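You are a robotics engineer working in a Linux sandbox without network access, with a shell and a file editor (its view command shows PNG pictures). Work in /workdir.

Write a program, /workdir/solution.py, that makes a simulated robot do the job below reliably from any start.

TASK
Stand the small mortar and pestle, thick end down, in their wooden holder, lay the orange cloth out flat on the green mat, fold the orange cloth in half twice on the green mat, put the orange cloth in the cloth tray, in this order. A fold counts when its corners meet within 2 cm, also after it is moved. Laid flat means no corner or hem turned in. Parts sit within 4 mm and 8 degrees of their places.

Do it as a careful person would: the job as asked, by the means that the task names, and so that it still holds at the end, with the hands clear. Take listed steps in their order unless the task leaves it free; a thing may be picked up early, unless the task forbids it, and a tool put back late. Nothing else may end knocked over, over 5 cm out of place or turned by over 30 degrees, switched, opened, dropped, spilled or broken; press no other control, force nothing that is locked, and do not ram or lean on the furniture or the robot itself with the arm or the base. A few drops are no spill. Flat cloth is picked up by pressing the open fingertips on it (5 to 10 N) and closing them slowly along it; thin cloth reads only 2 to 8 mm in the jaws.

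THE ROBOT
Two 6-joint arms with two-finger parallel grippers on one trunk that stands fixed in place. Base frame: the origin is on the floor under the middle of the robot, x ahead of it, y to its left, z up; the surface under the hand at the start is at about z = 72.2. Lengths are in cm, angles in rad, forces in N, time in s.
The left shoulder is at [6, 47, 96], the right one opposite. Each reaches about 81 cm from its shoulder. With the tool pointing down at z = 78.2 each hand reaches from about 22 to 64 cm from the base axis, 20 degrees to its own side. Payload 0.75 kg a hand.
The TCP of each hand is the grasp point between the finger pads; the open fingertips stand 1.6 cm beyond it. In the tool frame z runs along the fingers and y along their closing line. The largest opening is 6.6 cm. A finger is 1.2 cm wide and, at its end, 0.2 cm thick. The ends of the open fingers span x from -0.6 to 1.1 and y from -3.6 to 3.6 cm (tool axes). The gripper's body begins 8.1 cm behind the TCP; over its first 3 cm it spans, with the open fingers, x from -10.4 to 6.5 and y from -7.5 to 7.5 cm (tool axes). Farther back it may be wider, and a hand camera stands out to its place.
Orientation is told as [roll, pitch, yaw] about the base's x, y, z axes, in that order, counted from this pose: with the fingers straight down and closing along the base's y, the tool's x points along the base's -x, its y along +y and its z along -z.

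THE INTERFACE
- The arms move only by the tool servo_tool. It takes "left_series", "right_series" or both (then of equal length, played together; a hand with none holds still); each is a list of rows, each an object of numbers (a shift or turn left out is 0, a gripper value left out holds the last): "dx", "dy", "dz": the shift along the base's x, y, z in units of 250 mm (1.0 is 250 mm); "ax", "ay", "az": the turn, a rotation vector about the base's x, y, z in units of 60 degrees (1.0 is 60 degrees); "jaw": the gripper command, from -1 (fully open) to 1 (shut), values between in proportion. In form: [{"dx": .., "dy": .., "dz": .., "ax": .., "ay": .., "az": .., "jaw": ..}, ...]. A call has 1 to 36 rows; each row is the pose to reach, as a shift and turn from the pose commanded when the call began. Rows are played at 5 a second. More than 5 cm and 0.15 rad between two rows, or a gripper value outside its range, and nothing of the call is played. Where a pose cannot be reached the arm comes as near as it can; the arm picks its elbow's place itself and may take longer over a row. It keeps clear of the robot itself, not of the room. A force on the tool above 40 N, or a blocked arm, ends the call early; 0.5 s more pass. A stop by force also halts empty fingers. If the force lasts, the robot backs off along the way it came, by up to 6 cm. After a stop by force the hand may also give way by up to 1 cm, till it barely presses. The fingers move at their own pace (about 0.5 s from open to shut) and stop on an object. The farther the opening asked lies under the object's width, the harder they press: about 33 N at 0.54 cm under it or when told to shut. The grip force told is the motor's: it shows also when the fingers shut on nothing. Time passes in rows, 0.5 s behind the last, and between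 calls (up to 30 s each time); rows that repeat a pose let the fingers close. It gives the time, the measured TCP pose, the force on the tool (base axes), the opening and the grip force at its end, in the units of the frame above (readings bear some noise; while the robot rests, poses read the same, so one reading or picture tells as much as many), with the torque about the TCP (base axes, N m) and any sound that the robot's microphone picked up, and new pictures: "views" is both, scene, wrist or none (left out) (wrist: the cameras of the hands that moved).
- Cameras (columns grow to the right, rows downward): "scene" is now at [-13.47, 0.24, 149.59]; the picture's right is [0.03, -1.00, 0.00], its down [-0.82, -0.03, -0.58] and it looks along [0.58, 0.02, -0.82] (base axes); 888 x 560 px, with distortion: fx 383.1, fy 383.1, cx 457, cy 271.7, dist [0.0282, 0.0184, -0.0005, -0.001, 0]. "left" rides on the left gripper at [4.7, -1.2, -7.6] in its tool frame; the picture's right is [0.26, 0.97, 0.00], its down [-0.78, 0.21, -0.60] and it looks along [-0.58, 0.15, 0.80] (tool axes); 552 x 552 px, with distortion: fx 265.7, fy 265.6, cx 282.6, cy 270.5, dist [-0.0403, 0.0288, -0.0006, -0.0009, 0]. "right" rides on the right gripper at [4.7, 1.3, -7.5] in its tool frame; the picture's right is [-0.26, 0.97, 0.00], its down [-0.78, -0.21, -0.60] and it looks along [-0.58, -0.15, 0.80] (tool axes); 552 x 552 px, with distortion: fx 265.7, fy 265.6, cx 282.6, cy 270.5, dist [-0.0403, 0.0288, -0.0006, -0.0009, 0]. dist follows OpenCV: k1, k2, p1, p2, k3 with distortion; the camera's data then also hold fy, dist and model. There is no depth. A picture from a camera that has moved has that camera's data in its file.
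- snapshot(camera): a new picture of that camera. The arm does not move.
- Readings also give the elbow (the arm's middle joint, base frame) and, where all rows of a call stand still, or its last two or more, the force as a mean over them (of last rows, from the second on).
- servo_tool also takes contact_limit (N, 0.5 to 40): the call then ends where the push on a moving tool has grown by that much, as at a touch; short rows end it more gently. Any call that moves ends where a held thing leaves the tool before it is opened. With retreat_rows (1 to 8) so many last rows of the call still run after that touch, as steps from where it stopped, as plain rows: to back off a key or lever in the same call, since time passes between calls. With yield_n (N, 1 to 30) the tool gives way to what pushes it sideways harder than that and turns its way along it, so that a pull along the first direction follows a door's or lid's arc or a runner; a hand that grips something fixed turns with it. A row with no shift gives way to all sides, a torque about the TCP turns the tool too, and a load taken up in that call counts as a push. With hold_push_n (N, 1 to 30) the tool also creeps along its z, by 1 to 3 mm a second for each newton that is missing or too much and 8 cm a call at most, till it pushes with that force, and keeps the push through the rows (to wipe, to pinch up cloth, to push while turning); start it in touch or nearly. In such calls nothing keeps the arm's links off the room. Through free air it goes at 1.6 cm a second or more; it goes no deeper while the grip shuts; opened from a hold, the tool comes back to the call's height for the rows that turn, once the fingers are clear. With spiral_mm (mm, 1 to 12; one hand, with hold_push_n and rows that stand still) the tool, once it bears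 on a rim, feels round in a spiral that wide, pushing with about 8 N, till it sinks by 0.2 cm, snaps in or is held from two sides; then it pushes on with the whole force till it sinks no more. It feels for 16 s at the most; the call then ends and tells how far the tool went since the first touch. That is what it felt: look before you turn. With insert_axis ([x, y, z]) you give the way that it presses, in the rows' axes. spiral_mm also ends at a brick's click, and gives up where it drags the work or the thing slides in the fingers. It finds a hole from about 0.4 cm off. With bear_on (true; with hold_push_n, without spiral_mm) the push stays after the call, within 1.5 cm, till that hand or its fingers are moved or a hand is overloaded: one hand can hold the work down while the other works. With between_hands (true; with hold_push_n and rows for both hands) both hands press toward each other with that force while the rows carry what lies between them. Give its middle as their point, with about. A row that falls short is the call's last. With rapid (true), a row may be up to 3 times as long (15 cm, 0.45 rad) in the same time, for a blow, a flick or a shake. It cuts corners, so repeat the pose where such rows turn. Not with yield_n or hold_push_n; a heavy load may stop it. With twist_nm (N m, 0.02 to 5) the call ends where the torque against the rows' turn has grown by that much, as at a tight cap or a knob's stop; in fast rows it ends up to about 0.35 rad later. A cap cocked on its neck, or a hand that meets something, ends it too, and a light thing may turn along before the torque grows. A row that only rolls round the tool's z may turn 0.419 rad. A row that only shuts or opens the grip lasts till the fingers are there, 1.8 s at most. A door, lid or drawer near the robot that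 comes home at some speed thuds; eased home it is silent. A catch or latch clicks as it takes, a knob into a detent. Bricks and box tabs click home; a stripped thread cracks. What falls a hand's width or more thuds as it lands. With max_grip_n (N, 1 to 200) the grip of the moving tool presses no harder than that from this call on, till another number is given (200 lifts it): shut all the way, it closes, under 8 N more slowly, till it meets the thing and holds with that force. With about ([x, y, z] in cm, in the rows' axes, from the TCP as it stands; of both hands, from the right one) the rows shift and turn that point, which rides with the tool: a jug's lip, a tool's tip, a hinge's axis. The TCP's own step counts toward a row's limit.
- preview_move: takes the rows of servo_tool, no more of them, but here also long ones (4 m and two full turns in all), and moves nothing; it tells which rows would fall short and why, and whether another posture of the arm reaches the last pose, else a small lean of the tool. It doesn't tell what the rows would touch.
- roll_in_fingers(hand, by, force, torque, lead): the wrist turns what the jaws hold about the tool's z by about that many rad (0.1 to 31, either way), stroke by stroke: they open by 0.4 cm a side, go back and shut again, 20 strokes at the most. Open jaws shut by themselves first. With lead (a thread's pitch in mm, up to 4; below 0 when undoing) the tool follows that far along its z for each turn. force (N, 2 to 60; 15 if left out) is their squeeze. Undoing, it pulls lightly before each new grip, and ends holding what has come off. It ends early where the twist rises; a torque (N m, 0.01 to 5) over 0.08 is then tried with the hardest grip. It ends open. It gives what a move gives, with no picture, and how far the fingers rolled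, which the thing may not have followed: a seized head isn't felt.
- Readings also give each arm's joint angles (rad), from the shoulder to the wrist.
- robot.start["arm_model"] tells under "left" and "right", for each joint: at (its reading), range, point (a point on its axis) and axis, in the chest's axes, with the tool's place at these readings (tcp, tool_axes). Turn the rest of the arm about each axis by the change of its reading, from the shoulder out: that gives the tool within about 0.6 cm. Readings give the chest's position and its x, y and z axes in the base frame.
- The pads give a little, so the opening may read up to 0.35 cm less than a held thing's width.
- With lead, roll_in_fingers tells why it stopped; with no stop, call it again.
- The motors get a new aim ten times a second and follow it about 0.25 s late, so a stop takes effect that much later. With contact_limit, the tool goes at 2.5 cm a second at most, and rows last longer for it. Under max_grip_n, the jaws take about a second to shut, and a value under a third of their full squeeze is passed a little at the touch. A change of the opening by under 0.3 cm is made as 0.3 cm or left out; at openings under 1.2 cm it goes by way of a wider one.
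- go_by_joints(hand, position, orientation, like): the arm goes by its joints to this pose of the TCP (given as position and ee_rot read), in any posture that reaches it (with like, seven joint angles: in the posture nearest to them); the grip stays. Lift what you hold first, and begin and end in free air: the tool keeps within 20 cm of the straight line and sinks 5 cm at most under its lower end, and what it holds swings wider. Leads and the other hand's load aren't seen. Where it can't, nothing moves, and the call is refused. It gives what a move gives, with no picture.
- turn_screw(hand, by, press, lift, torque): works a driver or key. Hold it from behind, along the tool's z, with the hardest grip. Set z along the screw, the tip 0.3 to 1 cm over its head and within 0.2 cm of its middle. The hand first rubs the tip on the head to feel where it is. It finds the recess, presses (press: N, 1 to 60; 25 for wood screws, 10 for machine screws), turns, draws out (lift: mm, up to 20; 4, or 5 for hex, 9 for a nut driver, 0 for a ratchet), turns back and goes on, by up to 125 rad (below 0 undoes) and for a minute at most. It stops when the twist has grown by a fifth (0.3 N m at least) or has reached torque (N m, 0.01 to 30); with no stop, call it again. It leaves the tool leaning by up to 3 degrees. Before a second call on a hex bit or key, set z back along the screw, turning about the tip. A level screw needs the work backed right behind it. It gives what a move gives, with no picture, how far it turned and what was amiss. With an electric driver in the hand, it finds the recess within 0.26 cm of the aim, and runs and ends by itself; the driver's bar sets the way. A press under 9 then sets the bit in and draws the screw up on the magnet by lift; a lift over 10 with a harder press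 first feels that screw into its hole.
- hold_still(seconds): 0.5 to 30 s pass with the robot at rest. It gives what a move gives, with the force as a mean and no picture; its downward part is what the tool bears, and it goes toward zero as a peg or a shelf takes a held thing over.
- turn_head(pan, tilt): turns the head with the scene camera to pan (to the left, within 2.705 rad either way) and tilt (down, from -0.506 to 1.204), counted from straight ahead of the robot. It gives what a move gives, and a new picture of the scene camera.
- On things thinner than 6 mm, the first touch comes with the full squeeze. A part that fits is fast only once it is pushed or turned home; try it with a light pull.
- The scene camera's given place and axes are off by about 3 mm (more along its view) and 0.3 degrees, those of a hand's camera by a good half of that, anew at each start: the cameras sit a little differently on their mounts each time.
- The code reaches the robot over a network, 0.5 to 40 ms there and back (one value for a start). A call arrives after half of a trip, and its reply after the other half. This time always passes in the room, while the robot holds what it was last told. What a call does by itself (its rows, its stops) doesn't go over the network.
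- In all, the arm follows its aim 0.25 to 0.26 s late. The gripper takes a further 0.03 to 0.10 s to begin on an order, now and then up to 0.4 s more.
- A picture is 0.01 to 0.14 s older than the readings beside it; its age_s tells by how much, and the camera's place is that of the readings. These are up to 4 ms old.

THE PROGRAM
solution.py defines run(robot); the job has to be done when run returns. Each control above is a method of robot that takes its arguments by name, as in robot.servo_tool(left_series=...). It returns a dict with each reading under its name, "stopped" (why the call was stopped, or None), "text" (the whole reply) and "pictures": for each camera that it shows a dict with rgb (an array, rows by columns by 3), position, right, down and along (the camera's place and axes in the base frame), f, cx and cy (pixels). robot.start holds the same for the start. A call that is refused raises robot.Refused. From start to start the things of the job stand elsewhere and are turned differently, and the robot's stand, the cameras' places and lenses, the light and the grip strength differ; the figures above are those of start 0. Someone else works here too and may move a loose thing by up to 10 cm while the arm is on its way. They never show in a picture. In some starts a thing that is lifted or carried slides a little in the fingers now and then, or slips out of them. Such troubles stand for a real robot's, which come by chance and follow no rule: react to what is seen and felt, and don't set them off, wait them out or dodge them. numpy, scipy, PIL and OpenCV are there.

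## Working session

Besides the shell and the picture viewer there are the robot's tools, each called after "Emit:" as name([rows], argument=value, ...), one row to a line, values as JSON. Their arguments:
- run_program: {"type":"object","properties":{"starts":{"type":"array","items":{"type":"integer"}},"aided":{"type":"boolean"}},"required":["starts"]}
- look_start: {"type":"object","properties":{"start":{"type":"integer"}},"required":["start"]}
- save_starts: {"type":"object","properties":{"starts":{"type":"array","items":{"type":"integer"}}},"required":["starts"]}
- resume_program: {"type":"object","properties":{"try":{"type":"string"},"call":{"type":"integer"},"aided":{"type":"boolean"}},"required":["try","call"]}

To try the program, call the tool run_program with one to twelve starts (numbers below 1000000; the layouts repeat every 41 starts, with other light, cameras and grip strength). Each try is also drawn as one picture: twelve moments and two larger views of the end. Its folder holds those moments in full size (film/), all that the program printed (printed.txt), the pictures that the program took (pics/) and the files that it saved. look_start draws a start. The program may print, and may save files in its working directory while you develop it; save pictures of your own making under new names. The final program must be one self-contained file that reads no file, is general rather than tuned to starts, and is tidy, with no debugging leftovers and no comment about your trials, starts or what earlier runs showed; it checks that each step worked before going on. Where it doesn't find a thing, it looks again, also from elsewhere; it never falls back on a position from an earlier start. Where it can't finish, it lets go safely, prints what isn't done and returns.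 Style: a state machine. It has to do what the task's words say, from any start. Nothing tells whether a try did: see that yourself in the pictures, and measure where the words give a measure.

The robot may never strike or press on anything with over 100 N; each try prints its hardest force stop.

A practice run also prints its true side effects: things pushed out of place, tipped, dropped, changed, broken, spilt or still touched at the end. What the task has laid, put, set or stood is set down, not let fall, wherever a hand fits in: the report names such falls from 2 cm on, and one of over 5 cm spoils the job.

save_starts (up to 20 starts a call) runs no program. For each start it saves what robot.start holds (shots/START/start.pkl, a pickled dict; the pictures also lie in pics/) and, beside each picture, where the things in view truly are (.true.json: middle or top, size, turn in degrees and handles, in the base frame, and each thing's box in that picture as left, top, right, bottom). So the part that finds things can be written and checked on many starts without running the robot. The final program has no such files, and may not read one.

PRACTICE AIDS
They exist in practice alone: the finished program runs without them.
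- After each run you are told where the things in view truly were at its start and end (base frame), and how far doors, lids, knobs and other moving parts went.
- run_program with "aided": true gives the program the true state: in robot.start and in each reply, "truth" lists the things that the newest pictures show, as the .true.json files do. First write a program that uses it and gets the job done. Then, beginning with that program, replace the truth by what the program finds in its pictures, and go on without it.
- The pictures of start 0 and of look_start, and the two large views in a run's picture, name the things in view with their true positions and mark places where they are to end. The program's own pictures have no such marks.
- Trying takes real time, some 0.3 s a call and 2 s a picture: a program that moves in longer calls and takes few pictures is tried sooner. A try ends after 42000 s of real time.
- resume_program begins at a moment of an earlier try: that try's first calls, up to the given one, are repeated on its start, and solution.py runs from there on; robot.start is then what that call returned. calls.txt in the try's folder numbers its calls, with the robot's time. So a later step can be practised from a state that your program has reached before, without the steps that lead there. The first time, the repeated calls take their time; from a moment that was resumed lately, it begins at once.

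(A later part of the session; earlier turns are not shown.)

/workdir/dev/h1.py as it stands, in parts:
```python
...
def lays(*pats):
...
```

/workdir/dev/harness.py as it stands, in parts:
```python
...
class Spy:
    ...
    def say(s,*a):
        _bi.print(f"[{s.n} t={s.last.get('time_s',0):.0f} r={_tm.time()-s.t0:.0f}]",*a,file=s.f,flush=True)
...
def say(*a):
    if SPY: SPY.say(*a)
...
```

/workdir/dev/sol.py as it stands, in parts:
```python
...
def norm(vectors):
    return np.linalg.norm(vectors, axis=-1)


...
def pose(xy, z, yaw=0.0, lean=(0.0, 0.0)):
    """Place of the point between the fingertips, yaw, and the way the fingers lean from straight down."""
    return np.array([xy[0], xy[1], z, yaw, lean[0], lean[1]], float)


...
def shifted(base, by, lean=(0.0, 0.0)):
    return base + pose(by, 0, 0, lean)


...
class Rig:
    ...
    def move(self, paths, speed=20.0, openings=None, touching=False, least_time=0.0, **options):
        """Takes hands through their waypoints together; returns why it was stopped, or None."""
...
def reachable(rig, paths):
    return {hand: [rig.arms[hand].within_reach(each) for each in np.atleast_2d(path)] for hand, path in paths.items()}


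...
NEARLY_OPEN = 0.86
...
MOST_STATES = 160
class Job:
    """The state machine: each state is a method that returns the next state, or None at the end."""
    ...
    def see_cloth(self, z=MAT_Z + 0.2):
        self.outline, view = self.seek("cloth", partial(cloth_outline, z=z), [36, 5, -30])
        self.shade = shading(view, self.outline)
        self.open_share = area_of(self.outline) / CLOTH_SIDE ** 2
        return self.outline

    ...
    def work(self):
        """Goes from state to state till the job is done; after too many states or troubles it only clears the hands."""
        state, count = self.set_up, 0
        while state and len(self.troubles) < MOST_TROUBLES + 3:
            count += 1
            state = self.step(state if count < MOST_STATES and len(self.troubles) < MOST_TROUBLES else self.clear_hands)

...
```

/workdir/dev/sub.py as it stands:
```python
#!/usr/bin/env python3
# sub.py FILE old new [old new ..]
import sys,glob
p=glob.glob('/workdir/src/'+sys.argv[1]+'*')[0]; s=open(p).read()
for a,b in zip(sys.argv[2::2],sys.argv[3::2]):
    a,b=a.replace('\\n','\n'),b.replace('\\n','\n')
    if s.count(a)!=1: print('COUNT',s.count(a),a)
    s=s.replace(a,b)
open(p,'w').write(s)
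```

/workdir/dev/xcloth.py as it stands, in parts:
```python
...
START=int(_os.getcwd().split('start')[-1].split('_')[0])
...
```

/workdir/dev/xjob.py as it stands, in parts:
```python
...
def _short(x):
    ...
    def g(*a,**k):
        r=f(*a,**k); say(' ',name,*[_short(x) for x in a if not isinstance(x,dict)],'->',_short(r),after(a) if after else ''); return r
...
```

```bash
cd /workdir; python3 dev/sub.py 60 'np.interp(range(26), (0, 5, 24, 25), (first, 3.4, 6.2, FULL_OPENING))' 'np.linspace(first, FULL_OPENING, 10)'
cat > dev/e40.py <<'E'
V={}; _dice=np.random.default_rng(START)
_stt=Job.sides_to_take
def _stt2(self):
    if not V.get('fresh'): V.update(fresh=1,inset=float(_dice.choice([1.9,3.6])),stroke=int(_dice.integers(3)),curve=int(_dice.integers(2)))
    return [(e,np.maximum(i,V['inset']) if self.open_share>NEARLY_OPEN else i) for e,i in _stt(self)]
Job.sides_to_take=_stt2
def laying_curve(run,drop):
    s=np.linspace(0,1,9)
    if drop<35 and V['curve']: return zip(run*s,np.interp(s,(0,.375,.75,1),(29.6,26.3,13,0)))
    return zip(run*s,drop*(1-s**1.25)**0.8)
_dh=drop_hems
def drop_hems(rig,hands,way):
    if len(hands)<2: return _dh(rig,hands,way)
    V['fresh']=0; say('VARS',dict(V,insets=[round(float(norm(p.hem-p.tip)),1) for p in JOB.pinches],lean=[_short(rig.arms[h].goal[4:]) for h in hands]))
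    if not V['stroke']: return _dh(rig,hands,way)
    starts={h:rig.arms[h].goal for h in hands}
    if V['stroke']==1:
        rig.move(reachable(rig,{h:shifted(s,0.5*way) for h,s in starts.items()}),openings=dict.fromkeys(hands,1.6))
        rig.move(reachable(rig,{h:[s+pose(1.2*way,-0.6,0,0.15*way),s+pose(4*way,-0.6,0,0.15*way)] for h,s in starts.items()}),speed=6,touching=True)
    else:
        starts={h:s+pose(0.5*way,0,0,(0.9-s[4])*way) for h,s in starts.items()}
        rig.move(reachable(rig,starts))
        rig.move(reachable(rig,{h:s+pose(0.5*way,0.3) for h,s in starts.items()}),openings=dict.fromkeys(hands,1.6))
        rig.move(reachable(rig,{h:s+pose(4*way,0.2) for h,s in starts.items()}),speed=6,touching=True)
def _judge(self):
    self.see_cloth()
    if self.open_share>NEARLY_OPEN:
        self.spread_from=[]
        return self.smooth if self.tucks and not self.smoothed else self.spread
    return _j(self)
_j=Job.judge_cloth; _judge.__name__='judge_cloth'; Job.judge_cloth=_judge
DEV_STATES=900; DEV_REAL=3000; MOST_STATES=900
def main(robot):
    global JOB
    JOB=Job(robot); JOB.work()
E
sed -i 's/_dice.integers(3)/_dice.integers(2)/' dev/e40.py; dev/b dev/e40.py
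```

```text
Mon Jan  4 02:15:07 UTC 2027
```

Emit:
run_program(starts=[176,177,178,179,180,181,182,183,184,185,186,187], aided=true)

```text
start 176: the program ran to its end; ended at 978 s after 557 calls; force stops 0; side effects: none; picture: runs/096_start176/film.png
truly, at the start (base frame, cm): small cream mortar middle [22.4, 29.6, 73.7], turned -96.0 degrees; small cream pestle middle [24.2, 36.1, 75.5], turned -118.0 degrees; orange cloth middle [38.6, 37.3, 73.8], its own corners [[44.8, 34.3, 72.4], [36.8, 30.4, 72.1], [47.1, 38.0, 73.1], [42.5, 49.9, 72.2]], 25% lying open; green mat top [36.5, 3.0, 72.2], turned -90.0 degrees; cloth tray top [40.0, -29.5, 72.4], turned -90.0 degrees; cloth tray middle [40.0, -29.5, 73.2], turned -90.0 degrees; wooden mortar holder middle [23.0, -28.5, 73.7], turned -90.0 degrees; leaflet middle [71.1, 6.0, 85.3], turned 90.0 degrees
truly, at the end (base frame, cm): small cream mortar middle [23.2, -24.1, 74.5], turned -74.0 degrees; small cream pestle middle [23.1, -33.1, 76.3], turned 119.0 degrees; orange cloth middle [43.2, 0.6, 72.3], its own corners [[59.5, -14.6, 72.3], [28.0, -15.4, 72.3], [27.0, 15.6, 72.3], [57.5, 15.4, 72.9]], 100% lying open; green mat top [36.5, 3.0, 72.2], turned -90.0 degrees; cloth tray top [40.0, -29.5, 72.4], turned -90.0 degrees; wooden mortar holder middle [23.2, -28.4, 73.7], turned -91.0 degrees; cloth tray middle [40.0, -29.5, 73.2], turned -90.0 degrees

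start 177: the program ran to its end; ended at 924 s after 512 calls; force stops 0; side effects: none; picture: runs/096_start177/film.png
truly, at the start (base frame, cm): small cream mortar middle [28.1, 38.0, 73.7], turned -101.0 degrees; small cream pestle middle [28.9, 46.3, 75.5], turned 32.0 degrees; orange cloth middle [46.5, 43.6, 74.1], its own corners [[53.2, 41.7, 72.1], [46.2, 34.4, 72.1], [47.3, 39.5, 78.2], [44.9, 57.1, 72.1]], 23% lying open; green mat top [41.5, 8.0, 72.2], turned -90.0 degrees; cloth tray top [45.0, -24.5, 72.4], turned -90.0 degrees; wooden mortar holder middle [28.0, -23.5, 73.7], turned -90.0 degrees; cloth tray middle [45.0, -24.5, 73.2], turned -90.0 degrees
truly, at the end (base frame, cm): small cream mortar middle [28.2, -19.1, 74.5], turned -101.0 degrees; small cream pestle middle [28.1, -28.2, 76.3], turned 31.0 degrees; orange cloth middle [42.7, 4.7, 72.4], its own corners [[58.6, -10.6, 72.3], [27.4, -11.2, 72.3], [27.0, 19.9, 73.3], [57.1, 19.4, 73.9]], 99% lying open; green mat top [41.5, 8.0, 72.2], turned -90.0 degrees; cloth tray top [45.0, -24.5, 72.4], turned -90.0 degrees; wooden mortar holder middle [28.1, -23.4, 73.7], turned -90.0 degrees; cloth tray middle [45.0, -24.5, 73.2], turned -90.0 degrees

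start 178: the program ran to its end; ended at 489 s after 415 calls; force stops 0; side effects: none; picture: runs/096_start178/film.png
truly, at the start (base frame, cm): small cream mortar middle [25.1, 22.6, 73.7], turned -112.0 degrees; small cream pestle middle [26.8, 36.7, 75.5], turned 151.0 degrees; orange cloth middle [39.9, 27.1, 74.1], its own corners [[46.4, 26.9, 72.1], [46.1, 20.7, 72.1], [32.7, 24.3, 72.1], [40.7, 40.9, 72.2]], 23% lying open; green mat top [36.5, -7.0, 72.2], turned -90.0 degrees; cloth tray top [40.0, -39.5, 72.4], turned -90.0 degrees; cloth tray middle [40.0, -39.5, 73.2], turned -90.0 degrees; wooden mortar holder middle [23.0, -38.5, 73.7], turned -90.0 degrees; leaflet middle [71.1, -4.0, 85.3], turned 90.0 degrees
truly, at the end (base frame, cm): small cream mortar middle [23.3, -32.7, 74.5], turned -125.0 degrees; small cream pestle middle [26.4, -0.6, 73.1], turned 90.0 degrees; orange cloth middle [39.9, 27.1, 74.1], its own corners [[46.4, 26.9, 72.1], [46.1, 20.7, 72.1], [32.7, 24.3, 72.1], [40.7, 40.9, 72.2]], 23% lying open; green mat top [36.5, -7.0, 72.2], turned -90.0 degrees; cloth tray top [40.0, -39.5, 72.4], turned -90.0 degrees; wooden mortar holder middle [23.2, -36.8, 73.7], turned -90.0 degrees; cloth tray middle [40.0, -39.5, 73.2], turned -90.0 degrees

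start 179: the program ran to its end; ended at 915 s after 485 calls; force stops 0; side effects: none; picture: runs/096_start179/film.png
truly, at the start (base frame, cm): small cream mortar middle [32.1, 30.8, 73.7], turned -106.0 degrees; small cream pestle middle [32.1, 43.8, 75.5], turned -51.0 degrees; orange cloth middle [45.2, 36.4, 74.3], its own corners [[51.0, 33.8, 72.1], [41.7, 29.6, 72.1], [41.5, 34.0, 79.6], [49.8, 49.9, 72.1]], 22% lying open; green mat top [41.5, 3.0, 72.2], turned -90.0 degrees; cloth tray top [45.0, -29.5, 72.4], turned -90.0 degrees; wooden mortar holder middle [28.0, -28.5, 73.7], turned -90.0 degrees; cloth tray middle [45.0, -29.5, 73.2], turned -90.0 degrees
truly, at the end (base frame, cm): small cream mortar middle [28.3, -24.0, 74.5], turned -106.0 degrees; small cream pestle middle [28.0, -33.2, 76.3], turned -60.0 degrees; orange cloth middle [42.9, 1.0, 72.4], its own corners [[58.2, -14.9, 72.3], [58.2, 15.8, 74.0], [27.9, 17.0, 72.3], [26.9, -14.3, 72.3]], 100% lying open; green mat top [41.5, 3.0, 72.2], turned -90.0 degrees; cloth tray top [45.0, -29.5, 72.4], turned -90.0 degrees; wooden mortar holder middle [28.1, -28.3, 73.7], turned -91.0 degrees; cloth tray middle [45.0, -29.5, 73.2], turned -90.0 degrees

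start 180: the program ran to its end; ended at 903 s after 518 calls; force stops 0; side effects: none; picture: runs/096_start180/film.png
truly, at the start (base frame, cm): small cream mortar middle [24.8, 31.3, 73.7], turned -21.0 degrees; small cream pestle middle [26.2, 41.0, 75.5], turned 66.0 degrees; orange cloth middle [40.8, 33.9, 74.3], its own corners [[47.3, 31.9, 72.1], [40.1, 25.5, 72.1], [39.6, 29.5, 78.6], [41.8, 47.0, 72.2]], 22% lying open; green mat top [36.5, -2.0, 72.2], turned -90.0 degrees; cloth tray top [40.0, -34.5, 72.4], turned -90.0 degrees; cloth tray middle [40.0, -34.5, 73.2], turned -90.0 degrees; leaflet middle [71.1, 1.0, 85.3], turned 90.0 degrees; wooden mortar holder middle [23.0, -33.5, 73.7], turned -90.0 degrees
truly, at the end (base frame, cm): small cream mortar middle [23.1, -29.2, 74.5], turned 13.0 degrees; small cream pestle middle [23.1, -38.4, 76.3], turned 87.0 degrees; orange cloth middle [40.0, -0.1, 72.4], its own corners [[29.4, -14.8, 72.5], [30.9, 16.1, 72.3], [56.1, 14.2, 72.3], [54.4, -15.2, 73.1]], 88% lying open; green mat top [36.5, -2.0, 72.2], turned -90.0 degrees; cloth tray top [40.0, -34.5, 72.4], turned -90.0 degrees; wooden mortar holder middle [23.1, -33.5, 73.7], turned -90.0 degrees; cloth tray middle [40.0, -34.5, 73.2], turned -90.0 degrees

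start 181: the program ran to its end; ended at 933 s after 511 calls; force stops 0; side effects: none; picture: runs/096_start181/film.png
truly, at the start (base frame, cm): small cream mortar middle [29.1, 37.8, 73.7], turned -100.0 degrees; small cream pestle middle [25.2, 54.1, 75.5], turned -85.0 degrees; orange cloth middle [40.6, 41.1, 74.1], its own corners [[46.8, 39.7, 73.5], [39.7, 32.9, 72.1], [35.5, 37.2, 75.1], [46.0, 52.9, 72.1]], 20% lying open; green mat top [41.5, 8.0, 72.2], turned -90.0 degrees; cloth tray top [45.0, -24.5, 72.4], turned -90.0 degrees; wooden mortar holder middle [28.0, -23.5, 73.7], turned -90.0 degrees; cloth tray middle [45.0, -24.5, 73.2], turned -90.0 degrees
truly, at the end (base frame, cm): small cream mortar middle [28.4, -19.2, 74.5], turned -99.0 degrees; small cream pestle middle [28.2, -28.3, 76.3], turned -85.0 degrees; orange cloth middle [43.2, 5.8, 72.4], its own corners [[28.0, -9.8, 72.3], [58.3, -9.4, 73.4], [58.7, 21.0, 73.1], [27.7, 21.4, 73.5]], 99% lying open; green mat top [41.5, 8.0, 72.2], turned -90.0 degrees; cloth tray top [45.0, -24.5, 72.4], turned -90.0 degrees; wooden mortar holder middle [28.2, -23.4, 73.7], turned -91.0 degrees; cloth tray middle [45.0, -24.5, 73.2], turned -90.0 degrees

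start 182: the program ran to its end; ended at 936 s after 521 calls; force stops 0; side effects: none; picture: runs/096_start182/film.png
truly, at the start (base frame, cm): small cream mortar middle [25.4, 37.5, 73.7], turned -101.0 degrees; small cream pestle middle [34.4, 40.6, 75.5], turned -80.0 degrees; orange cloth middle [45.5, 44.4, 74.1], its own corners [[50.1, 38.9, 72.1], [41.6, 37.5, 72.1], [41.4, 41.5, 75.8], [53.2, 55.1, 72.1]], 20% lying open; green mat top [41.5, 8.0, 72.2], turned -90.0 degrees; cloth tray top [45.0, -24.5, 72.4], turned -90.0 degrees; wooden mortar holder middle [28.0, -23.5, 73.7], turned -90.0 degrees; cloth tray middle [45.0, -24.5, 73.2], turned -90.0 degrees
truly, at the end (base frame, cm): small cream mortar middle [28.3, -19.1, 74.5], turned -102.0 degrees; small cream pestle middle [28.2, -28.2, 76.3], turned -83.0 degrees; orange cloth middle [42.7, 4.8, 72.5], its own corners [[59.1, 19.2, 72.4], [29.3, 19.1, 73.5], [27.2, -10.8, 72.8], [50.0, -8.4, 73.5]], 92% lying open; green mat top [41.5, 8.0, 72.2], turned -90.0 degrees; cloth tray top [45.0, -24.5, 72.4], turned -90.0 degrees; wooden mortar holder middle [28.3, -23.4, 73.7], turned -90.0 degrees; cloth tray middle [45.0, -24.5, 73.2], turned -90.0 degrees

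start 183: the program ran to its end; ended at 927 s after 540 calls; force stops 0; side effects: none; picture: runs/096_start183/film.png
truly, at the start (base frame, cm): small cream mortar middle [31.7, 38.6, 73.7], turned -101.0 degrees; small cream pestle middle [24.6, 43.0, 75.5], turned 28.0 degrees; orange cloth middle [49.9, 42.3, 74.0], its own corners [[54.8, 37.2, 72.1], [45.3, 35.6, 72.1], [49.2, 44.4, 76.5], [55.6, 54.3, 72.1]], 24% lying open; green mat top [41.5, 8.0, 72.2], turned -90.0 degrees; cloth tray top [45.0, -24.5, 72.4], turned -90.0 degrees; wooden mortar holder middle [28.0, -23.5, 73.7], turned -90.0 degrees; cloth tray middle [45.0, -24.5, 73.2], turned -90.0 degrees
truly, at the end (base frame, cm): small cream mortar middle [28.0, -19.2, 74.5], turned -97.0 degrees; small cream pestle middle [28.1, -28.3, 76.3], turned 16.0 degrees; orange cloth middle [43.6, 5.3, 72.4], its own corners [[29.1, -11.0, 72.4], [59.4, -9.5, 73.3], [58.4, 21.8, 73.0], [27.6, 19.9, 73.2]], 99% lying open; green mat top [41.5, 8.0, 72.2], turned -90.0 degrees; cloth tray top [45.0, -24.5, 72.4], turned -90.0 degrees; wooden mortar holder middle [28.0, -23.5, 73.7], turned -90.0 degrees; cloth tray middle [45.0, -24.5, 73.2], turned -90.0 degrees

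start 184: the program ran to its end; ended at 996 s after 539 calls; force stops 0; side effects: none; picture: runs/096_start184/film.png
truly, at the start (base frame, cm): small cream mortar middle [24.1, 23.9, 73.7], turned -65.0 degrees; small cream pestle middle [27.2, 35.9, 75.5], turned 177.0 degrees; orange cloth middle [41.9, 26.8, 74.2], its own corners [[48.6, 24.5, 72.1], [41.2, 18.8, 72.1], [41.8, 22.3, 78.5], [40.5, 40.5, 72.1]], 23% lying open; green mat top [36.5, -7.0, 72.2], turned -90.0 degrees; cloth tray top [40.0, -39.5, 72.4], turned -90.0 degrees; leaflet middle [71.1, -4.0, 85.3], turned 90.0 degrees; cloth tray middle [40.0, -39.5, 73.2], turned -90.0 degrees; wooden mortar holder middle [23.0, -38.5, 73.7], turned -90.0 degrees
truly, at the end (base frame, cm): small cream mortar middle [22.9, -34.3, 74.5], turned -77.0 degrees; small cream pestle middle [22.8, -43.4, 76.3], turned 178.0 degrees; orange cloth middle [42.5, -5.1, 72.3], its own corners [[58.1, -20.5, 72.4], [26.8, -20.8, 72.3], [27.3, 10.8, 72.3], [58.0, 9.8, 73.6]], 99% lying open; green mat top [36.5, -7.0, 72.2], turned -90.0 degrees; cloth tray top [40.0, -39.5, 72.4], turned -90.0 degrees; wooden mortar holder middle [22.9, -38.5, 73.7], turned -91.0 degrees; cloth tray middle [40.0, -39.5, 73.2], turned -90.0 degrees

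start 185: the program ran to its end; ended at 964 s after 534 calls; force stops 0; side effects: none; picture: runs/096_start185/film.png
truly, at the start (base frame, cm): small cream mortar middle [32.0, 36.7, 73.7], turned -96.0 degrees; small cream pestle middle [23.7, 37.1, 75.5], turned -73.0 degrees; orange cloth middle [48.7, 45.0, 74.2], its own corners [[55.9, 42.3, 72.3], [49.0, 36.3, 72.1], [49.4, 40.2, 80.1], [50.8, 58.2, 72.1]], 23% lying open; green mat top [41.5, 8.0, 72.2], turned -90.0 degrees; cloth tray top [45.0, -24.5, 72.4], turned -90.0 degrees; wooden mortar holder middle [28.0, -23.5, 73.7], turned -90.0 degrees; cloth tray middle [45.0, -24.5, 73.2], turned -90.0 degrees
truly, at the end (base frame, cm): small cream mortar middle [28.0, -19.3, 74.5], turned -93.0 degrees; small cream pestle middle [27.8, -28.4, 76.3], turned -72.0 degrees; orange cloth middle [41.3, 8.8, 72.4], its own corners [[26.7, -7.5, 73.1], [57.1, -5.9, 73.6], [56.2, 24.7, 72.3], [28.1, 21.7, 72.3]], 98% lying open; green mat top [41.5, 8.0, 72.2], turned -90.0 degrees; cloth tray top [45.0, -24.5, 72.4], turned -90.0 degrees; wooden mortar holder middle [27.9, -23.6, 73.7], turned -91.0 degrees; cloth tray middle [45.0, -24.5, 73.2], turned -90.0 degrees

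start 186: the program ran to its end; ended at 976 s after 519 calls; force stops 0; side effects: none; picture: runs/096_start186/film.png
truly, at the start (base frame, cm): small cream mortar middle [27.4, 37.4, 73.7], turned -82.0 degrees; small cream pestle middle [31.6, 47.9, 75.5], turned 177.0 degrees; orange cloth middle [47.9, 44.7, 74.2], its own corners [[54.5, 42.7, 72.1], [48.3, 34.3, 72.1], [47.2, 45.9, 79.7], [47.5, 57.7, 72.1]], 23% lying open; green mat top [41.5, 8.0, 72.2], turned -90.0 degrees; cloth tray top [45.0, -24.5, 72.4], turned -90.0 degrees; wooden mortar holder middle [28.0, -23.5, 73.7], turned -90.0 degrees; cloth tray middle [45.0, -24.5, 73.2], turned -90.0 degrees
truly, at the end (base frame, cm): small cream mortar middle [28.1, -19.3, 74.5], turned -83.0 degrees; small cream pestle middle [28.0, -28.4, 76.3], turned 178.0 degrees; orange cloth middle [42.9, 5.8, 72.4], its own corners [[27.3, 21.5, 72.8], [27.8, -8.5, 74.1], [58.6, -9.9, 72.6], [58.5, 20.9, 73.4]], 99% lying open; green mat top [41.5, 8.0, 72.2], turned -90.0 degrees; cloth tray top [45.0, -24.5, 72.4], turned -90.0 degrees; wooden mortar holder middle [28.0, -23.5, 73.7], turned -90.0 degrees; cloth tray middle [45.0, -24.5, 73.2], turned -90.0 degrees

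start 187: the program ran to its end; ended at 870 s after 466 calls; force stops 0; side effects: none; picture: runs/096_start187/film.png
truly, at the start (base frame, cm): small cream mortar middle [23.4, 31.2, 73.7], turned -99.0 degrees; small cream pestle middle [24.2, 42.8, 75.5], turned 47.0 degrees; orange cloth middle [39.4, 36.1, 74.1], its own corners [[46.3, 33.0, 72.1], [38.9, 25.6, 72.1], [33.5, 34.7, 74.4], [41.8, 49.3, 72.1]], 20% lying open; green mat top [36.5, 3.0, 72.2], turned -90.0 degrees; cloth tray top [40.0, -29.5, 72.4], turned -90.0 degrees; wooden mortar holder middle [23.0, -28.5, 73.7], turned -90.0 degrees; cloth tray middle [40.0, -29.5, 73.2], turned -90.0 degrees
truly, at the end (base frame, cm): small cream mortar middle [23.2, -24.1, 74.5], turned -111.0 degrees; small cream pestle middle [23.1, -33.1, 76.3], turned 48.0 degrees; orange cloth middle [43.7, 1.1, 72.4], its own corners [[59.6, -14.2, 72.9], [59.0, 15.6, 72.1], [27.7, 16.5, 73.3], [28.7, -14.0, 72.3]], 96% lying open; green mat top [36.5, 3.0, 72.2], turned -90.0 degrees; cloth tray top [40.0, -29.5, 72.4], turned -90.0 degrees; wooden mortar holder middle [23.1, -28.3, 73.7], turned -90.0 degrees; cloth tray middle [40.0, -29.5, 73.2], turned -90.0 degrees
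```

```bash
cd /workdir; python3 dev/seq.py '096*' | sed 's/@[0-9]*//g; s/sv r s r s//'; cd dev; cat > h2.py <<'E'
from h1 import *
L=[l for l in lays(*sys.argv[1:]) if l['open0']>0.93]; print(len(L),[l['open'] for l in L if l['open']<=0.85]); L=[l for l in L if l['open']>0.85]
pickle.dump(L,open('/tmp/lays.pkl','wb'))
def st(a): return 'n=%d med %.1f >1.2: %.0f%% >2.5: %.0f%%'%(len(a),np.median(a),100*np.mean(a>1.2),100*np.mean(a>2.5))
for k in [k for k in L[0] if k not in('run','n','open0','open','z0','z','off','insets','lean','fresh')]:
    for val in sorted({l[k] for l in L}):
        S=[l for l in L if l[k]==val]; g=lambda key,i:np.array([l[key][i] for l in S]).ravel()
        print(k,val,'| near off',st(g('off',[0,3])),'| far off',st(g('off',[1,2])),'| far z',st(g('z',[1,2])))
E
python3 h2.py '096*'
```

```text
176 r=3134:  !the pestle slipped out of the fingers! sv r s 25 25 D 36 36 S 71 71 S 85 M 97 S S 91 M 94 S S 93 M 99 S 98 S 100 M 99 S 100 S 100 S 98 M 99 S 99 M 100 S S 97 M 100 S CUT
177 r=3129:  23 23 D 57 57 S 73 73 S S 90 M 98 S 100 S 25 25 S D !the cloth is not where it was! 33 33 D !the cloth is not where it was! D !the right hand cannot reach [36.  19.  73.! 25 25 D 38 38 S D 37 37 S 49 49 S 68 68 S S 94 M 98 S 93 M 94 S 91 M 98 S 100 S 93 M 99 S CUT
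178 r=734: sv !the pestle is not in sight!  pb r !the left hand cannot reach [27.1 -0.1 83.3! sv r !the left hand cannot reach [27.1 -0.1 83.3! sv r !the left hand cannot reach [27.1 -0.1 83.3! sv r !the left hand cannot reach [27.1 -0.1 83.3! sv r !the left hand cannot reach [27.1 -0.1 83.3! sv r !the left hand cannot reach [27.1 -0.1 83.3! sv r !the left hand cannot reach [27.1 -0.1 83.3! sv r !the left hand cannot reach [27.1 -0.1 83.3! sv r !the left hand cannot reach [27.1 -0.1 83.3! sv r !the left hand cannot reach [27.1 -0.1 83.3! sv r !the left hand cannot reach [27.1 -0.1 83.3! sv r !the left hand cannot reach [27.1 -0.1 83.3! sv r !the left hand cannot reach [27.1 -0.1 83.3! end
179 r=3051:  22 22 D 43 43 S 37 37 S 32 32 S D 47 47 S 41 41 S 51 51 S 97 M 98 S S 97 M 100 S S 94 M 96 S S 96 M 99 S S 98 M 98 S S S 97 M 100 S 98 M 100 S CUT
180 r=3007: sv r !the mortar is not where it was!  22 22 D 35 35 S 46 46 S !the cloth slipped out of the fingers! 39 39 S 75 75 S 88 M 90 S S 66 66 S S 90 M 91 S 78 78 S S 85 M 88 S S CUT
181 r=3136:  20 20 D 34 34 S D 53 53 S 72 72 S 90 M 98 S S 70 70 S S 63 63 S !the right hand cannot reach [60.4 -7.1 72.! 82 82 D 48 48 S 61 61 S 83 83 S S 86 M 99 S 97 M 99 S 98 M 100 S S 97 M 99 S CUT
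182 r=3019:  20 20 D 37 37 S 38 38 S 85 M 90 S 88 M 99 S S 99 M 100 S 98 S 89 M 93 S S S 85 M 99 S S 95 M 98 S S 88 M 92 S CUT
183 r=3107: sv r s !the mortar is not where it was! sv s !the mortar slipped out of the fingers! sv s r s 24 24 D 45 45 S 36 36 S 29 29 S 51 51 S D 44 44 S 46 46 S 89 M !the cloth does not slide into place! 82 82 D 37 37 S 95 M 98 S 96 S 91 M 98 S 82 82 S S 75 75 S S 95 M 99 S CUT
184 r=3169:  23 23 D 40 40 S 30 30 S 34 34 S 88 M 93 S 95 M 96 S 67 67 S S !there is no room to take the cloth! 61 61 D 48 48 S 98 M 100 S S 100 M 99 S S 96 M 97 S 95 M 94 S 98 M 99 S S 98 M 99 S CUT
185 r=3082: sv r !the mortar is not where it was!  23 23 D 36 36 S D 52 52 S 59 59 S 99 S 100 S 99 S 99 S 90 M 97 S S S 72 72 S 98 M 97 S 98 S 100 M 97 S S 93 M 97 S 92 M 98 S CUT
186 r=3097:  23 23 D 52 52 S 69 69 S 99 M 99 S 97 M 99 S 80 80 S 96 M 99 S S 90 M 89 S 100 S 86 M 89 S 87 87 S S 89 M 88 S S 92 M 99 S S 90 M 98 S 98 M 99 S CUT
187 r=3175:  20 20 D 34 34 S 45 45 S 75 75 S S !there is no room to take the cloth! 74 74 D 31 31 S 70 70 S S 79 79 S S 33 33 D 35 35 S 49 49 S 98 M 97 S S 97 M 97 S S 98 M 98 S S 98 M 97 S S 94 M 96 S CUT
56 [0.25, 0.7, 0.82, 0.67, 0.8]
inset 1.9 | near off n=58 med 0.5 >1.2: 21% >2.5: 5% | far off n=58 med 0.8 >1.2: 38% >2.5: 12% | far z n=58 med 0.4 >1.2: 16% >2.5: 2%
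inset 3.6 | near off n=44 med 0.6 >1.2: 25% >2.5: 9% | far off n=44 med 1.2 >1.2: 50% >2.5: 20% | far z n=44 med 0.2 >1.2: 25% >2.5: 0%
stroke 0 | near off n=40 med 0.6 >1.2: 32% >2.5: 15% | far off n=40 med 0.9 >1.2: 38% >2.5: 12% | far z n=40 med 0.3 >1.2: 22% >2.5: 0%
stroke 1 | near off n=62 med 0.5 >1.2: 16% >2.5: 2% | far off n=62 med 0.9 >1.2: 47% >2.5: 18% | far z n=62 med 0.4 >1.2: 18% >2.5: 2%
curve 0 | near off n=58 med 0.6 >1.2: 19% >2.5: 7% | far off n=58 med 0.8 >1.2: 40% >2.5: 19% | far z n=58 med 0.3 >1.2: 19% >2.5: 0%
curve 1 | near off n=44 med 0.5 >1.2: 27% >2.5: 7% | far off n=44 med 1.1 >1.2: 48% >2.5: 11% | far z n=44 med 0.4 >1.2: 20% >2.5: 2%
```

```bash
cd /workdir; grep -vE 'spot_pieces|LOOK|PAIRS' runs/096_start178/log.txt | sed -n '8,48p' | cut -c1-210
```

```text
[35 t=42 r=63]   find_circle  [25.07, 22.88, 72.0] 1.0 [2.28, 3.3] -> [0.93, [25.11, 22.44]] [([25.1, 22.6, 73.7], 0), ([26.8, 36.7, 75.5], 0), ([23.0, -38.5, 73.7], 0)]
[35 t=42 r=63]   bowl_near ['', ''] [25.07, 22.88, 72.0] -> None 
[35 t=42 r=63]   seek_piece [['', '<552>'], ['', '<552>']]  mortar [23.25, 29.76] [[0.0, 0.0, 1.0]] 3 0.0 -> [0.56, [25.16, 21.36, 72.3], [0.0, 0.58, 0.82]] 
[35 t=42 r=63]   seek_piece [['', '<552>'], ['', '<552>']]  mortar [23.25, 29.76] [[0.0, 0.0, 1.0]] 5 1.0 -> [0.62, [24.49, 22.06, 71.81], [0.29, 0.26, 0.92]] 
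[35 t=42 r=63]   seek_piece [['', '<552>'], ['', '<552>']]  pestle [23.25, 29.76] [[0.0, 0.0, 1.0]] 2 -> [0.35, [26.66, 36.19, 72.0], [0.0, 0.0, 1.0]] 
[35 t=42 r=63]   seek_piece [['', '<552>'], ['', '<552>']]  pestle [23.25, 29.76] .. 3 0.0 -> [0.3, [25.66, 34.15, 73.0], [0.44, 0.9, 0.0]] 
[35 t=42 r=64]   seek_piece [['', '<552>'], ['', '<552>']]  pestle [23.25, 29.76] .. 5 1.0 -> [0.0, None, None] 
[39 t=46 r=70]   seek_piece [['', '<552>'], ['', '<552>']]  mortar [35.25, 29.76] [[0.0, 0.0, 1.0]] 2 -> [0.0, None, None] 
[39 t=46 r=70]   seek_piece [['', '<552>'], ['', '<552>']]  mortar [35.25, 29.76] [[0.0, 0.0, 1.0]] 3 0.0 -> [0.0, None, None] 
[39 t=46 r=70]   seek_piece [['', '<552>'], ['', '<552>']]  mortar [35.25, 29.76] [[0.0, 0.0, 1.0]] 5 1.0 -> [0.0, None, None] 
[39 t=46 r=70]   seek_piece [['', '<552>'], ['', '<552>']]  pestle [35.25, 29.76] [[0.0, 0.0, 1.0]] 2 -> [0.0, None, None] 
[39 t=46 r=70]   seek_piece [['', '<552>'], ['', '<552>']]  pestle [35.25, 29.76] .. 3 0.0 -> [0.0, None, None] 
[39 t=46 r=70]   seek_piece [['', '<552>'], ['', '<552>']]  pestle [35.25, 29.76] .. 5 1.0 -> [0.0, None, None] 
[43 t=50 r=75]   seek_piece [['', '<552>'], ['', '<552>']]  mortar [46.25, 29.76] [[0.0, 0.0, 1.0]] 2 -> [0.0, None, None] 
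[43 t=50 r=75]   seek_piece [['', '<552>'], ['', '<552>']]  mortar [46.25, 29.76] [[0.0, 0.0, 1.0]] 3 0.0 -> [0.0, None, None] 
[43 t=50 r=75]   seek_piece [['', '<552>'], ['', '<552>']]  mortar [46.25, 29.76] [[0.0, 0.0, 1.0]] 5 1.0 -> [0.0, None, None] 
[43 t=50 r=75]   seek_piece [['', '<552>'], ['', '<552>']]  pestle [46.25, 29.76] [[0.0, 0.0, 1.0]] 2 -> [0.0, None, None] 
[43 t=50 r=76]   seek_piece [['', '<552>'], ['', '<552>']]  pestle [46.25, 29.76] .. 3 0.0 -> [0.0, None, None] 
[43 t=50 r=76]   seek_piece [['', '<552>'], ['', '<552>']]  pestle [46.25, 29.76] .. 5 1.0 -> [0.0, None, None] 
[47 t=55 r=83]   seek_piece [['', '<552>'], ['', '<552>']]  mortar [23.25, 4.76] [[0.0, 0.0, 1.0]] 2 -> [0.47, [25.02, 22.35, 72.0], [0.0, 0.0, 1.0]] 
[47 t=55 r=83]   find_circle  [25.02, 22.35, 72.0] 1.0 [2.28, 3.3] -> [0.97, [25.06, 22.43]] [([25.1, 22.6, 73.7], 0), ([26.8, 36.7, 75.5], 0), ([23.0, -38.5, 73.7], 0)]
[47 t=55 r=83]   find_circle  [25.02, 22.35, 72.0] 1.0 [2.28, 3.3] -> [0.15, [25.3, 21.39]] [([25.1, 22.6, 73.7], 0), ([26.8, 36.7, 75.5], 0), ([23.0, -38.5, 73.7], 0)]
[47 t=55 r=83]   bowl_near ['', ''] [25.02, 22.35, 72.0] -> None 
[47 t=55 r=83]   seek_piece [['', '<552>'], ['', '<552>']]  mortar [23.25, 4.76] [[0.0, 0.0, 1.0]] 3 0.0 -> [0.56, [25.01, 21.61, 72.08], [0.0, 0.3, 0.95]] 
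[47 t=55 r=83]   seek_piece [['', '<552>'], ['', '<552>']]  mortar [23.25, 4.76] [[0.0, 0.0, 1.0]] 5 1.0 -> [0.57, [25.0, 22.2, 71.24], [-0.03, 0.34, 0.94]] 
[47 t=55 r=83]   seek_piece [['', '<552>'], ['', '<552>']]  pestle [23.25, 4.76] [[0.0, 0.0, 1.0]] 2 -> [0.0, None, None] 
[47 t=55 r=83]   seek_piece [['', '<552>'], ['', '<552>']]  pestle [23.25, 4.76] .. 3 0.0 -> [0.0, None, None] 
[47 t=55 r=83]   seek_piece [['', '<552>'], ['', '<552>']]  pestle [23.25, 4.76] .. 5 1.0 -> [0.0, None, None] 
[51 t=59 r=89]   seek_piece [['', '<552>'], ['', '<552>']]  mortar [35.25, 4.76] [[0.0, 0.0, 1.0]] 2 -> [0.0, None, None] 
[51 t=59 r=89]   seek_piece [['', '<552>'], ['', '<552>']]  mortar [35.25, 4.76] [[0.0, 0.0, 1.0]] 3 0.0 -> [0.0, None, None] 
[51 t=59 r=89]   seek_piece [['', '<552>'], ['', '<552>']]  mortar [35.25, 4.76] [[0.0, 0.0, 1.0]] 5 1.0 -> [0.0, None, None] 
[51 t=59 r=89]   seek_piece [['', '<552>'], ['', '<552>']]  pestle [35.25, 4.76] [[0.0, 0.0, 1.0]] 2 -> [0.0, None, None] 
[51 t=59 r=90]   seek_piece [['', '<552>'], ['', '<552>']]  pestle [35.25, 4.76] .. 3 0.0 -> [0.0, None, None] 
[51 t=59 r=90]   seek_piece [['', '<552>'], ['', '<552>']]  pestle [35.25, 4.76] .. 5 1.0 -> [0.0, None, None] 
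[55 t=63 r=95]   seek_piece [['', '<552>'], ['', '<552>']]  mortar [46.25, 4.76] [[0.0, 0.0, 1.0]] 2 -> [0.0, None, None] 
[55 t=63 r=95]   seek_piece [['', '<552>'], ['', '<552>']]  mortar [46.25, 4.76] [[0.0, 0.0, 1.0]] 3 0.0 -> [0.0, None, None] 
[55 t=63 r=95]   seek_piece [['', '<552>'], ['', '<552>']]  mortar [46.25, 4.76] [[0.0, 0.0, 1.0]] 5 1.0 -> [0.0, None, None] 
[55 t=63 r=95]   seek_piece [['', '<552>'], ['', '<552>']]  pestle [46.25, 4.76] [[0.0, 0.0, 1.0]] 2 -> [0.0, None, None] 
[55 t=63 r=96]   seek_piece [['', '<552>'], ['', '<552>']]  pestle [46.25, 4.76] .. 3 0.0 -> [0.0, None, None] 
[55 t=63 r=96]   seek_piece [['', '<552>'], ['', '<552>']]  pestle [46.25, 4.76] .. 5 1.0 -> [0.0, None, None] 
[60 t=71 r=106]   seek_piece [['', '<552>'], ['', '<552>']]  mortar [23.25, -19.24] [[0.0, 0.0, 1.0]] 2 -> [0.0, None, None] 
```

```bash
cd /workdir; cat src/45*.py; sed -n '1,60p' src/40*.py
```

```text
# ---------------------------------------------------------------- handling the stone pieces

LOOKOUT_Z = 87.0
RELAY = np.array([28.0, 0.0, MAT_Z])
CANTS = sorted(0.15 * np.arange(-15, 16), key=abs)


def lookout(hand, place, aside=0.0):
    return pose(place[:2] + (1.5, aside), LOOKOUT_Z, -0.26 * SIDE[hand])


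def views_round(rig, place):
    """Pictures of a place from either side of it."""
    hand = "left" if place[1] > 4 else "right"
    withdraw(rig, [OTHER[hand]])
    views = []
    for aside in np.copysign(6, rig.arms[hand].goal[1] - place[1]) * np.array([1, -1]):
        now = rig.arms[hand].goal
        travel(rig, {hand: [raised(now, max(0, LOOKOUT_Z - 3 - now[2])), lookout(hand, place, aside)]},
               openings={hand: FULL_OPENING})
        views.append(rig.look(hand))
    return views


def best_hold(rig, bench, hand, piece, foot, axis, cant):
    """The pose with the most room in which the fingers hold a piece at an angle to its axis, or None."""
    usual = -0.26 * SIDE[hand]
    tilt = np.arccos(axis[2])
    if tilt < 0.15:
        ways = [(usual + turn_by, cant) for turn_by in np.linspace(-1.8, 1.8, 19)]
    else:
        ways = [(usual + wrap(bearing(-way * axis) - usual), cant + way * tilt) for way in (1, -1)]
    middle = foot + piece.held_at * axis

    def crowding(way):
        fingers = middle[:2] + np.outer((1, -1), left_of(heading(way[0]))) * piece.opening / 2
        gap = min(bench.gap(name, fingers).min() for name in ("cloth", "mortar", "pestle") if name != piece.name)
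        return abs(way[0] - usual) - min(gap, 3.0)

    for yaw, pitch in sorted(ways, key=crowding):
        hold = backed_off(pose(middle, middle[2], yaw, pitch * heading(yaw)), -np.interp(abs(cant), (0, 0.7), (piece.bite, 0.5)))
        if (abs(pitch) < 1.2 and bench.has_room(hold, piece.opening, ("cloth", "holder", "tray", piece.name))
                and all(rig.arms[hand].can_take(raised(hold, by)) for by in (0, 6))):
            return hold
    return None


def way_over(bench, piece, start, end, hanging):
    """Poses from above one pose to above another for a piece that hangs so far, as low as things allow."""
    path = np.linspace(start, end, int(norm((end - start)[:2]) / 2.5) + 2)
    path[:, 2] = bench.skyline(path, 6.5, piece.name) + hanging + 2.2
    return path


def plan_transfer(rig, bench, hand, piece, source, target):
    """The hand's poses for picking a piece up and for putting it down, or None."""
    for cant in CANTS:
        ends = [best_hold(rig, bench, hand, piece, *place, cant) for place in (source, target)]
        if all(end is not None for end in ends) \
                and all(map(rig.arms[hand].can_take, way_over(bench, piece, *ends, ends[1][2] - bench.floor(target[0])))) \
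                and rig.allows(hand, [end + pose(-0.5 * AHEAD, by) for end in ends for by in (6, -0.8, 6)]):
            return ends
    return None


def pick_up(rig, bench, hand, piece, place, hold):
    """Grips a piece; returns how far the hand is off its planned hold, in the tool's axes."""
    arm = rig.arms[hand]
    over = backed_off(hold, 4.5)
    travel(rig, {hand: [raised(over, max(0, LOOKOUT_Z - 3 - over[2])), over]}, openings={hand: FULL_OPENING})
    rig.settle([hand])
    if not still_there(rig.look(hand), bench, piece, *place):
        raise Trouble(f"the {piece.name} is not where it was")
    rig.grip({hand: piece.opening})
    if rig.move({hand: hold}, speed=5):
        raise Trouble(f"the fingers did not get round the {piece.name}")
    rig.settle([hand])
    off = (arm.measured() - hold)[:3] @ tool_axes(hold) * (1, 0, 1)
    rig.grip({hand: piece.width - 1.0}, steps=6)
    rig.grip({hand: 0.0})
    if abs(arm.width - piece.width) > 0.8:
        let_go(rig, hand, piece.opening)
        raise Trouble(f"the {piece.name} is not in the fingers")
    return off


def convey(rig, bench, hand, piece, end, hanging):
    """Carries a piece that hangs so far under the fingertips to above a pose."""
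    for _ in range(3):
        path = way_over(bench, piece, rig.arms[hand].goal, end, hanging)
        stopped = rig.move(reachable(rig, {hand: path}), speed=14)
        if not holds(rig, hand, piece.width - 0.9):
            raise Trouble(f"the {piece.name} slipped out of the fingers")
        if not stopped:
            return
    raise Trouble(stopped)


def set_down(rig, hand, hold, rim):
    """Lowers a held piece past a rim of that height till it stands; returns how far the hand stayed above the pose."""
    arm = rig.arms[hand]
    rig.move({hand: raised(hold, rim + 2.1)}, speed=6)
    rig.settle([hand], 0.2 if rim else 0.6)
    rig.move({hand: raised(hold, rim + 1.5)}, touching=True)
    unloaded = max(arm.force[2], 0.0)
    for height in np.arange(rim + 1.15, -0.8, -0.35):
        if rig.move({hand: raised(hold, height)}, touching=True) or arm.force[2] > unloaded + (9 if rim else 4):
            break
    return arm.measured()[2] - hold[2]


def let_go(rig, hand, opening):
    """Takes the push off what has been set down, opens the fingers and draws them off."""
    rig.move({hand: rig.arms[hand].measured()}, touching=True)
    rig.grip({hand: min(rig.arms[hand].width + 0.4, opening)})
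    rig.grip({hand: opening}, steps=3)
    travel(rig, {hand: backed_off(rig.arms[hand].goal, 4.5)}, speed=6)


def unload(rig, hand):
    """Lowers whatever a hand holds till it rests, and lets it go."""
    arm = rig.arms[hand]
    height = arm.goal[2] - MAT_Z - 1.5
    if height > 1:
        set_down(rig, hand, arm.within_reach(raised(arm.goal, -height)), np.clip(height - 2.1, 0.0, 14.0))
    let_go(rig, hand, min(arm.width + 2.5, FULL_OPENING))


# ---------------------------------------------------------------- seeing the holder, the tray and the stone pieces

CIRCLE = heading(np.linspace(0, 2 * np.pi, 120, endpoint=False))
TABLE_HALF = np.array([21.0, 52.0])
HOLDER_HALF = np.array([8.5, 4.0])
HOLDER_FLOOR = 72.8
HOLDER_TOP = 75.4
TRAY_HALF = np.array([10.05, 10.3])
TRAY_FLOOR = 72.4
TRAY_RIM = 74.5


class Piece:
    """A turned stone piece: its radii by height, the circle on its top, where it is held, and its seat in the holder."""

    def __init__(self, name, profile, top_circle, held_at, bite, seat_offset, seat_circle):
        self.name, self.top_circle, self.held_at, self.bite = name, top_circle, held_at, bite
        self.seat_offset, self.seat_circle = seat_offset, seat_circle
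        self.heights, self.radii = np.array(profile).T
        self.height, self.radius = self.heights.max(), self.radii.max()
        self.width = 2 * np.interp(held_at, self.heights, self.radii)
        self.opening = min(self.width + 2.6, FULL_OPENING)

    def box(self, foot, axis):
        reach = axis[:2] * self.height / 2
        return foot[:2] + reach, bearing(axis), (norm(reach) + self.radius, self.radius), (foot + self.surface(axis))[:, 2].max()

    def surface(self, axis, share=1.0, around=24):
        """Points on the piece with its foot at the origin."""
        side = unit(np.cross(axis, UP + (0.01, 0, 0)))
        ring = CIRCLE[::len(CIRCLE) // around] @ [side, np.cross(axis, side)]
        return (self.heights[:, None, None] * axis + share * self.radii[:, None, None] * ring).reshape(-1, 3)


# A circle is a radius and a height; it is darker inside than outside, or brighter if the radius is below zero.
MORTAR = Piece("mortar", [(0.1, 2.25), (1.3, 2.3), (1.9, 2.65), (3.3, 2.8)], top_circle=(2.28, 3.3),
               held_at=2.6, bite=1.25, seat_offset=4.1, seat_circle=(2.47, 1.03))
PESTLE = Piece("pestle", [(0.1, 0.75), (0.6, 0.97), (2.2, 1.0), (3.6, 0.8), (5.2, 0.65), (6.6, 0.72), (7, 0.52)],
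               top_circle=(-0.55, 7.0), held_at=5.4, bite=1.8, seat_offset=-4.8, seat_circle=(1.07, 2.37))
PIECES = (MORTAR, PESTLE)
LYING = list(np.column_stack([CIRCLE[::10], np.zeros(12)]))


def outline_scores(view, grid, outline, feature, weights):
    """How well an outline fits a feature of the picture's brightness, with its middle at each point of a level grid."""
    step = grid[0, 1, 0] - grid[0, 0, 0]
    margin = int(np.abs(outline).max() / step) + 2
    wider = np.pad(grid, ((margin, margin), (margin, margin), (0, 0)), "reflect", reflect_type="odd")
    plan = feature(cv2.GaussianBlur(sample(np.log(sum(channels(view, 0.6))), view.pixels(wider)), (0, 0), 0.8))
    kernel = np.zeros((2 * margin + 1,) * 2 + plan.shape[2:], np.float32)
    columns, rows = np.round(outline / step).astype(int).T + margin
    np.add.at(kernel, (rows, columns), weights / len(outline))
    return cv2.matchTemplate(plan, kernel, cv2.TM_CCORR)


def slopes(level):
    slope = np.stack(np.gradient(level)[::-1], -1)
    return slope / np.hypot(norm(slope), 0.025)[..., None]
```

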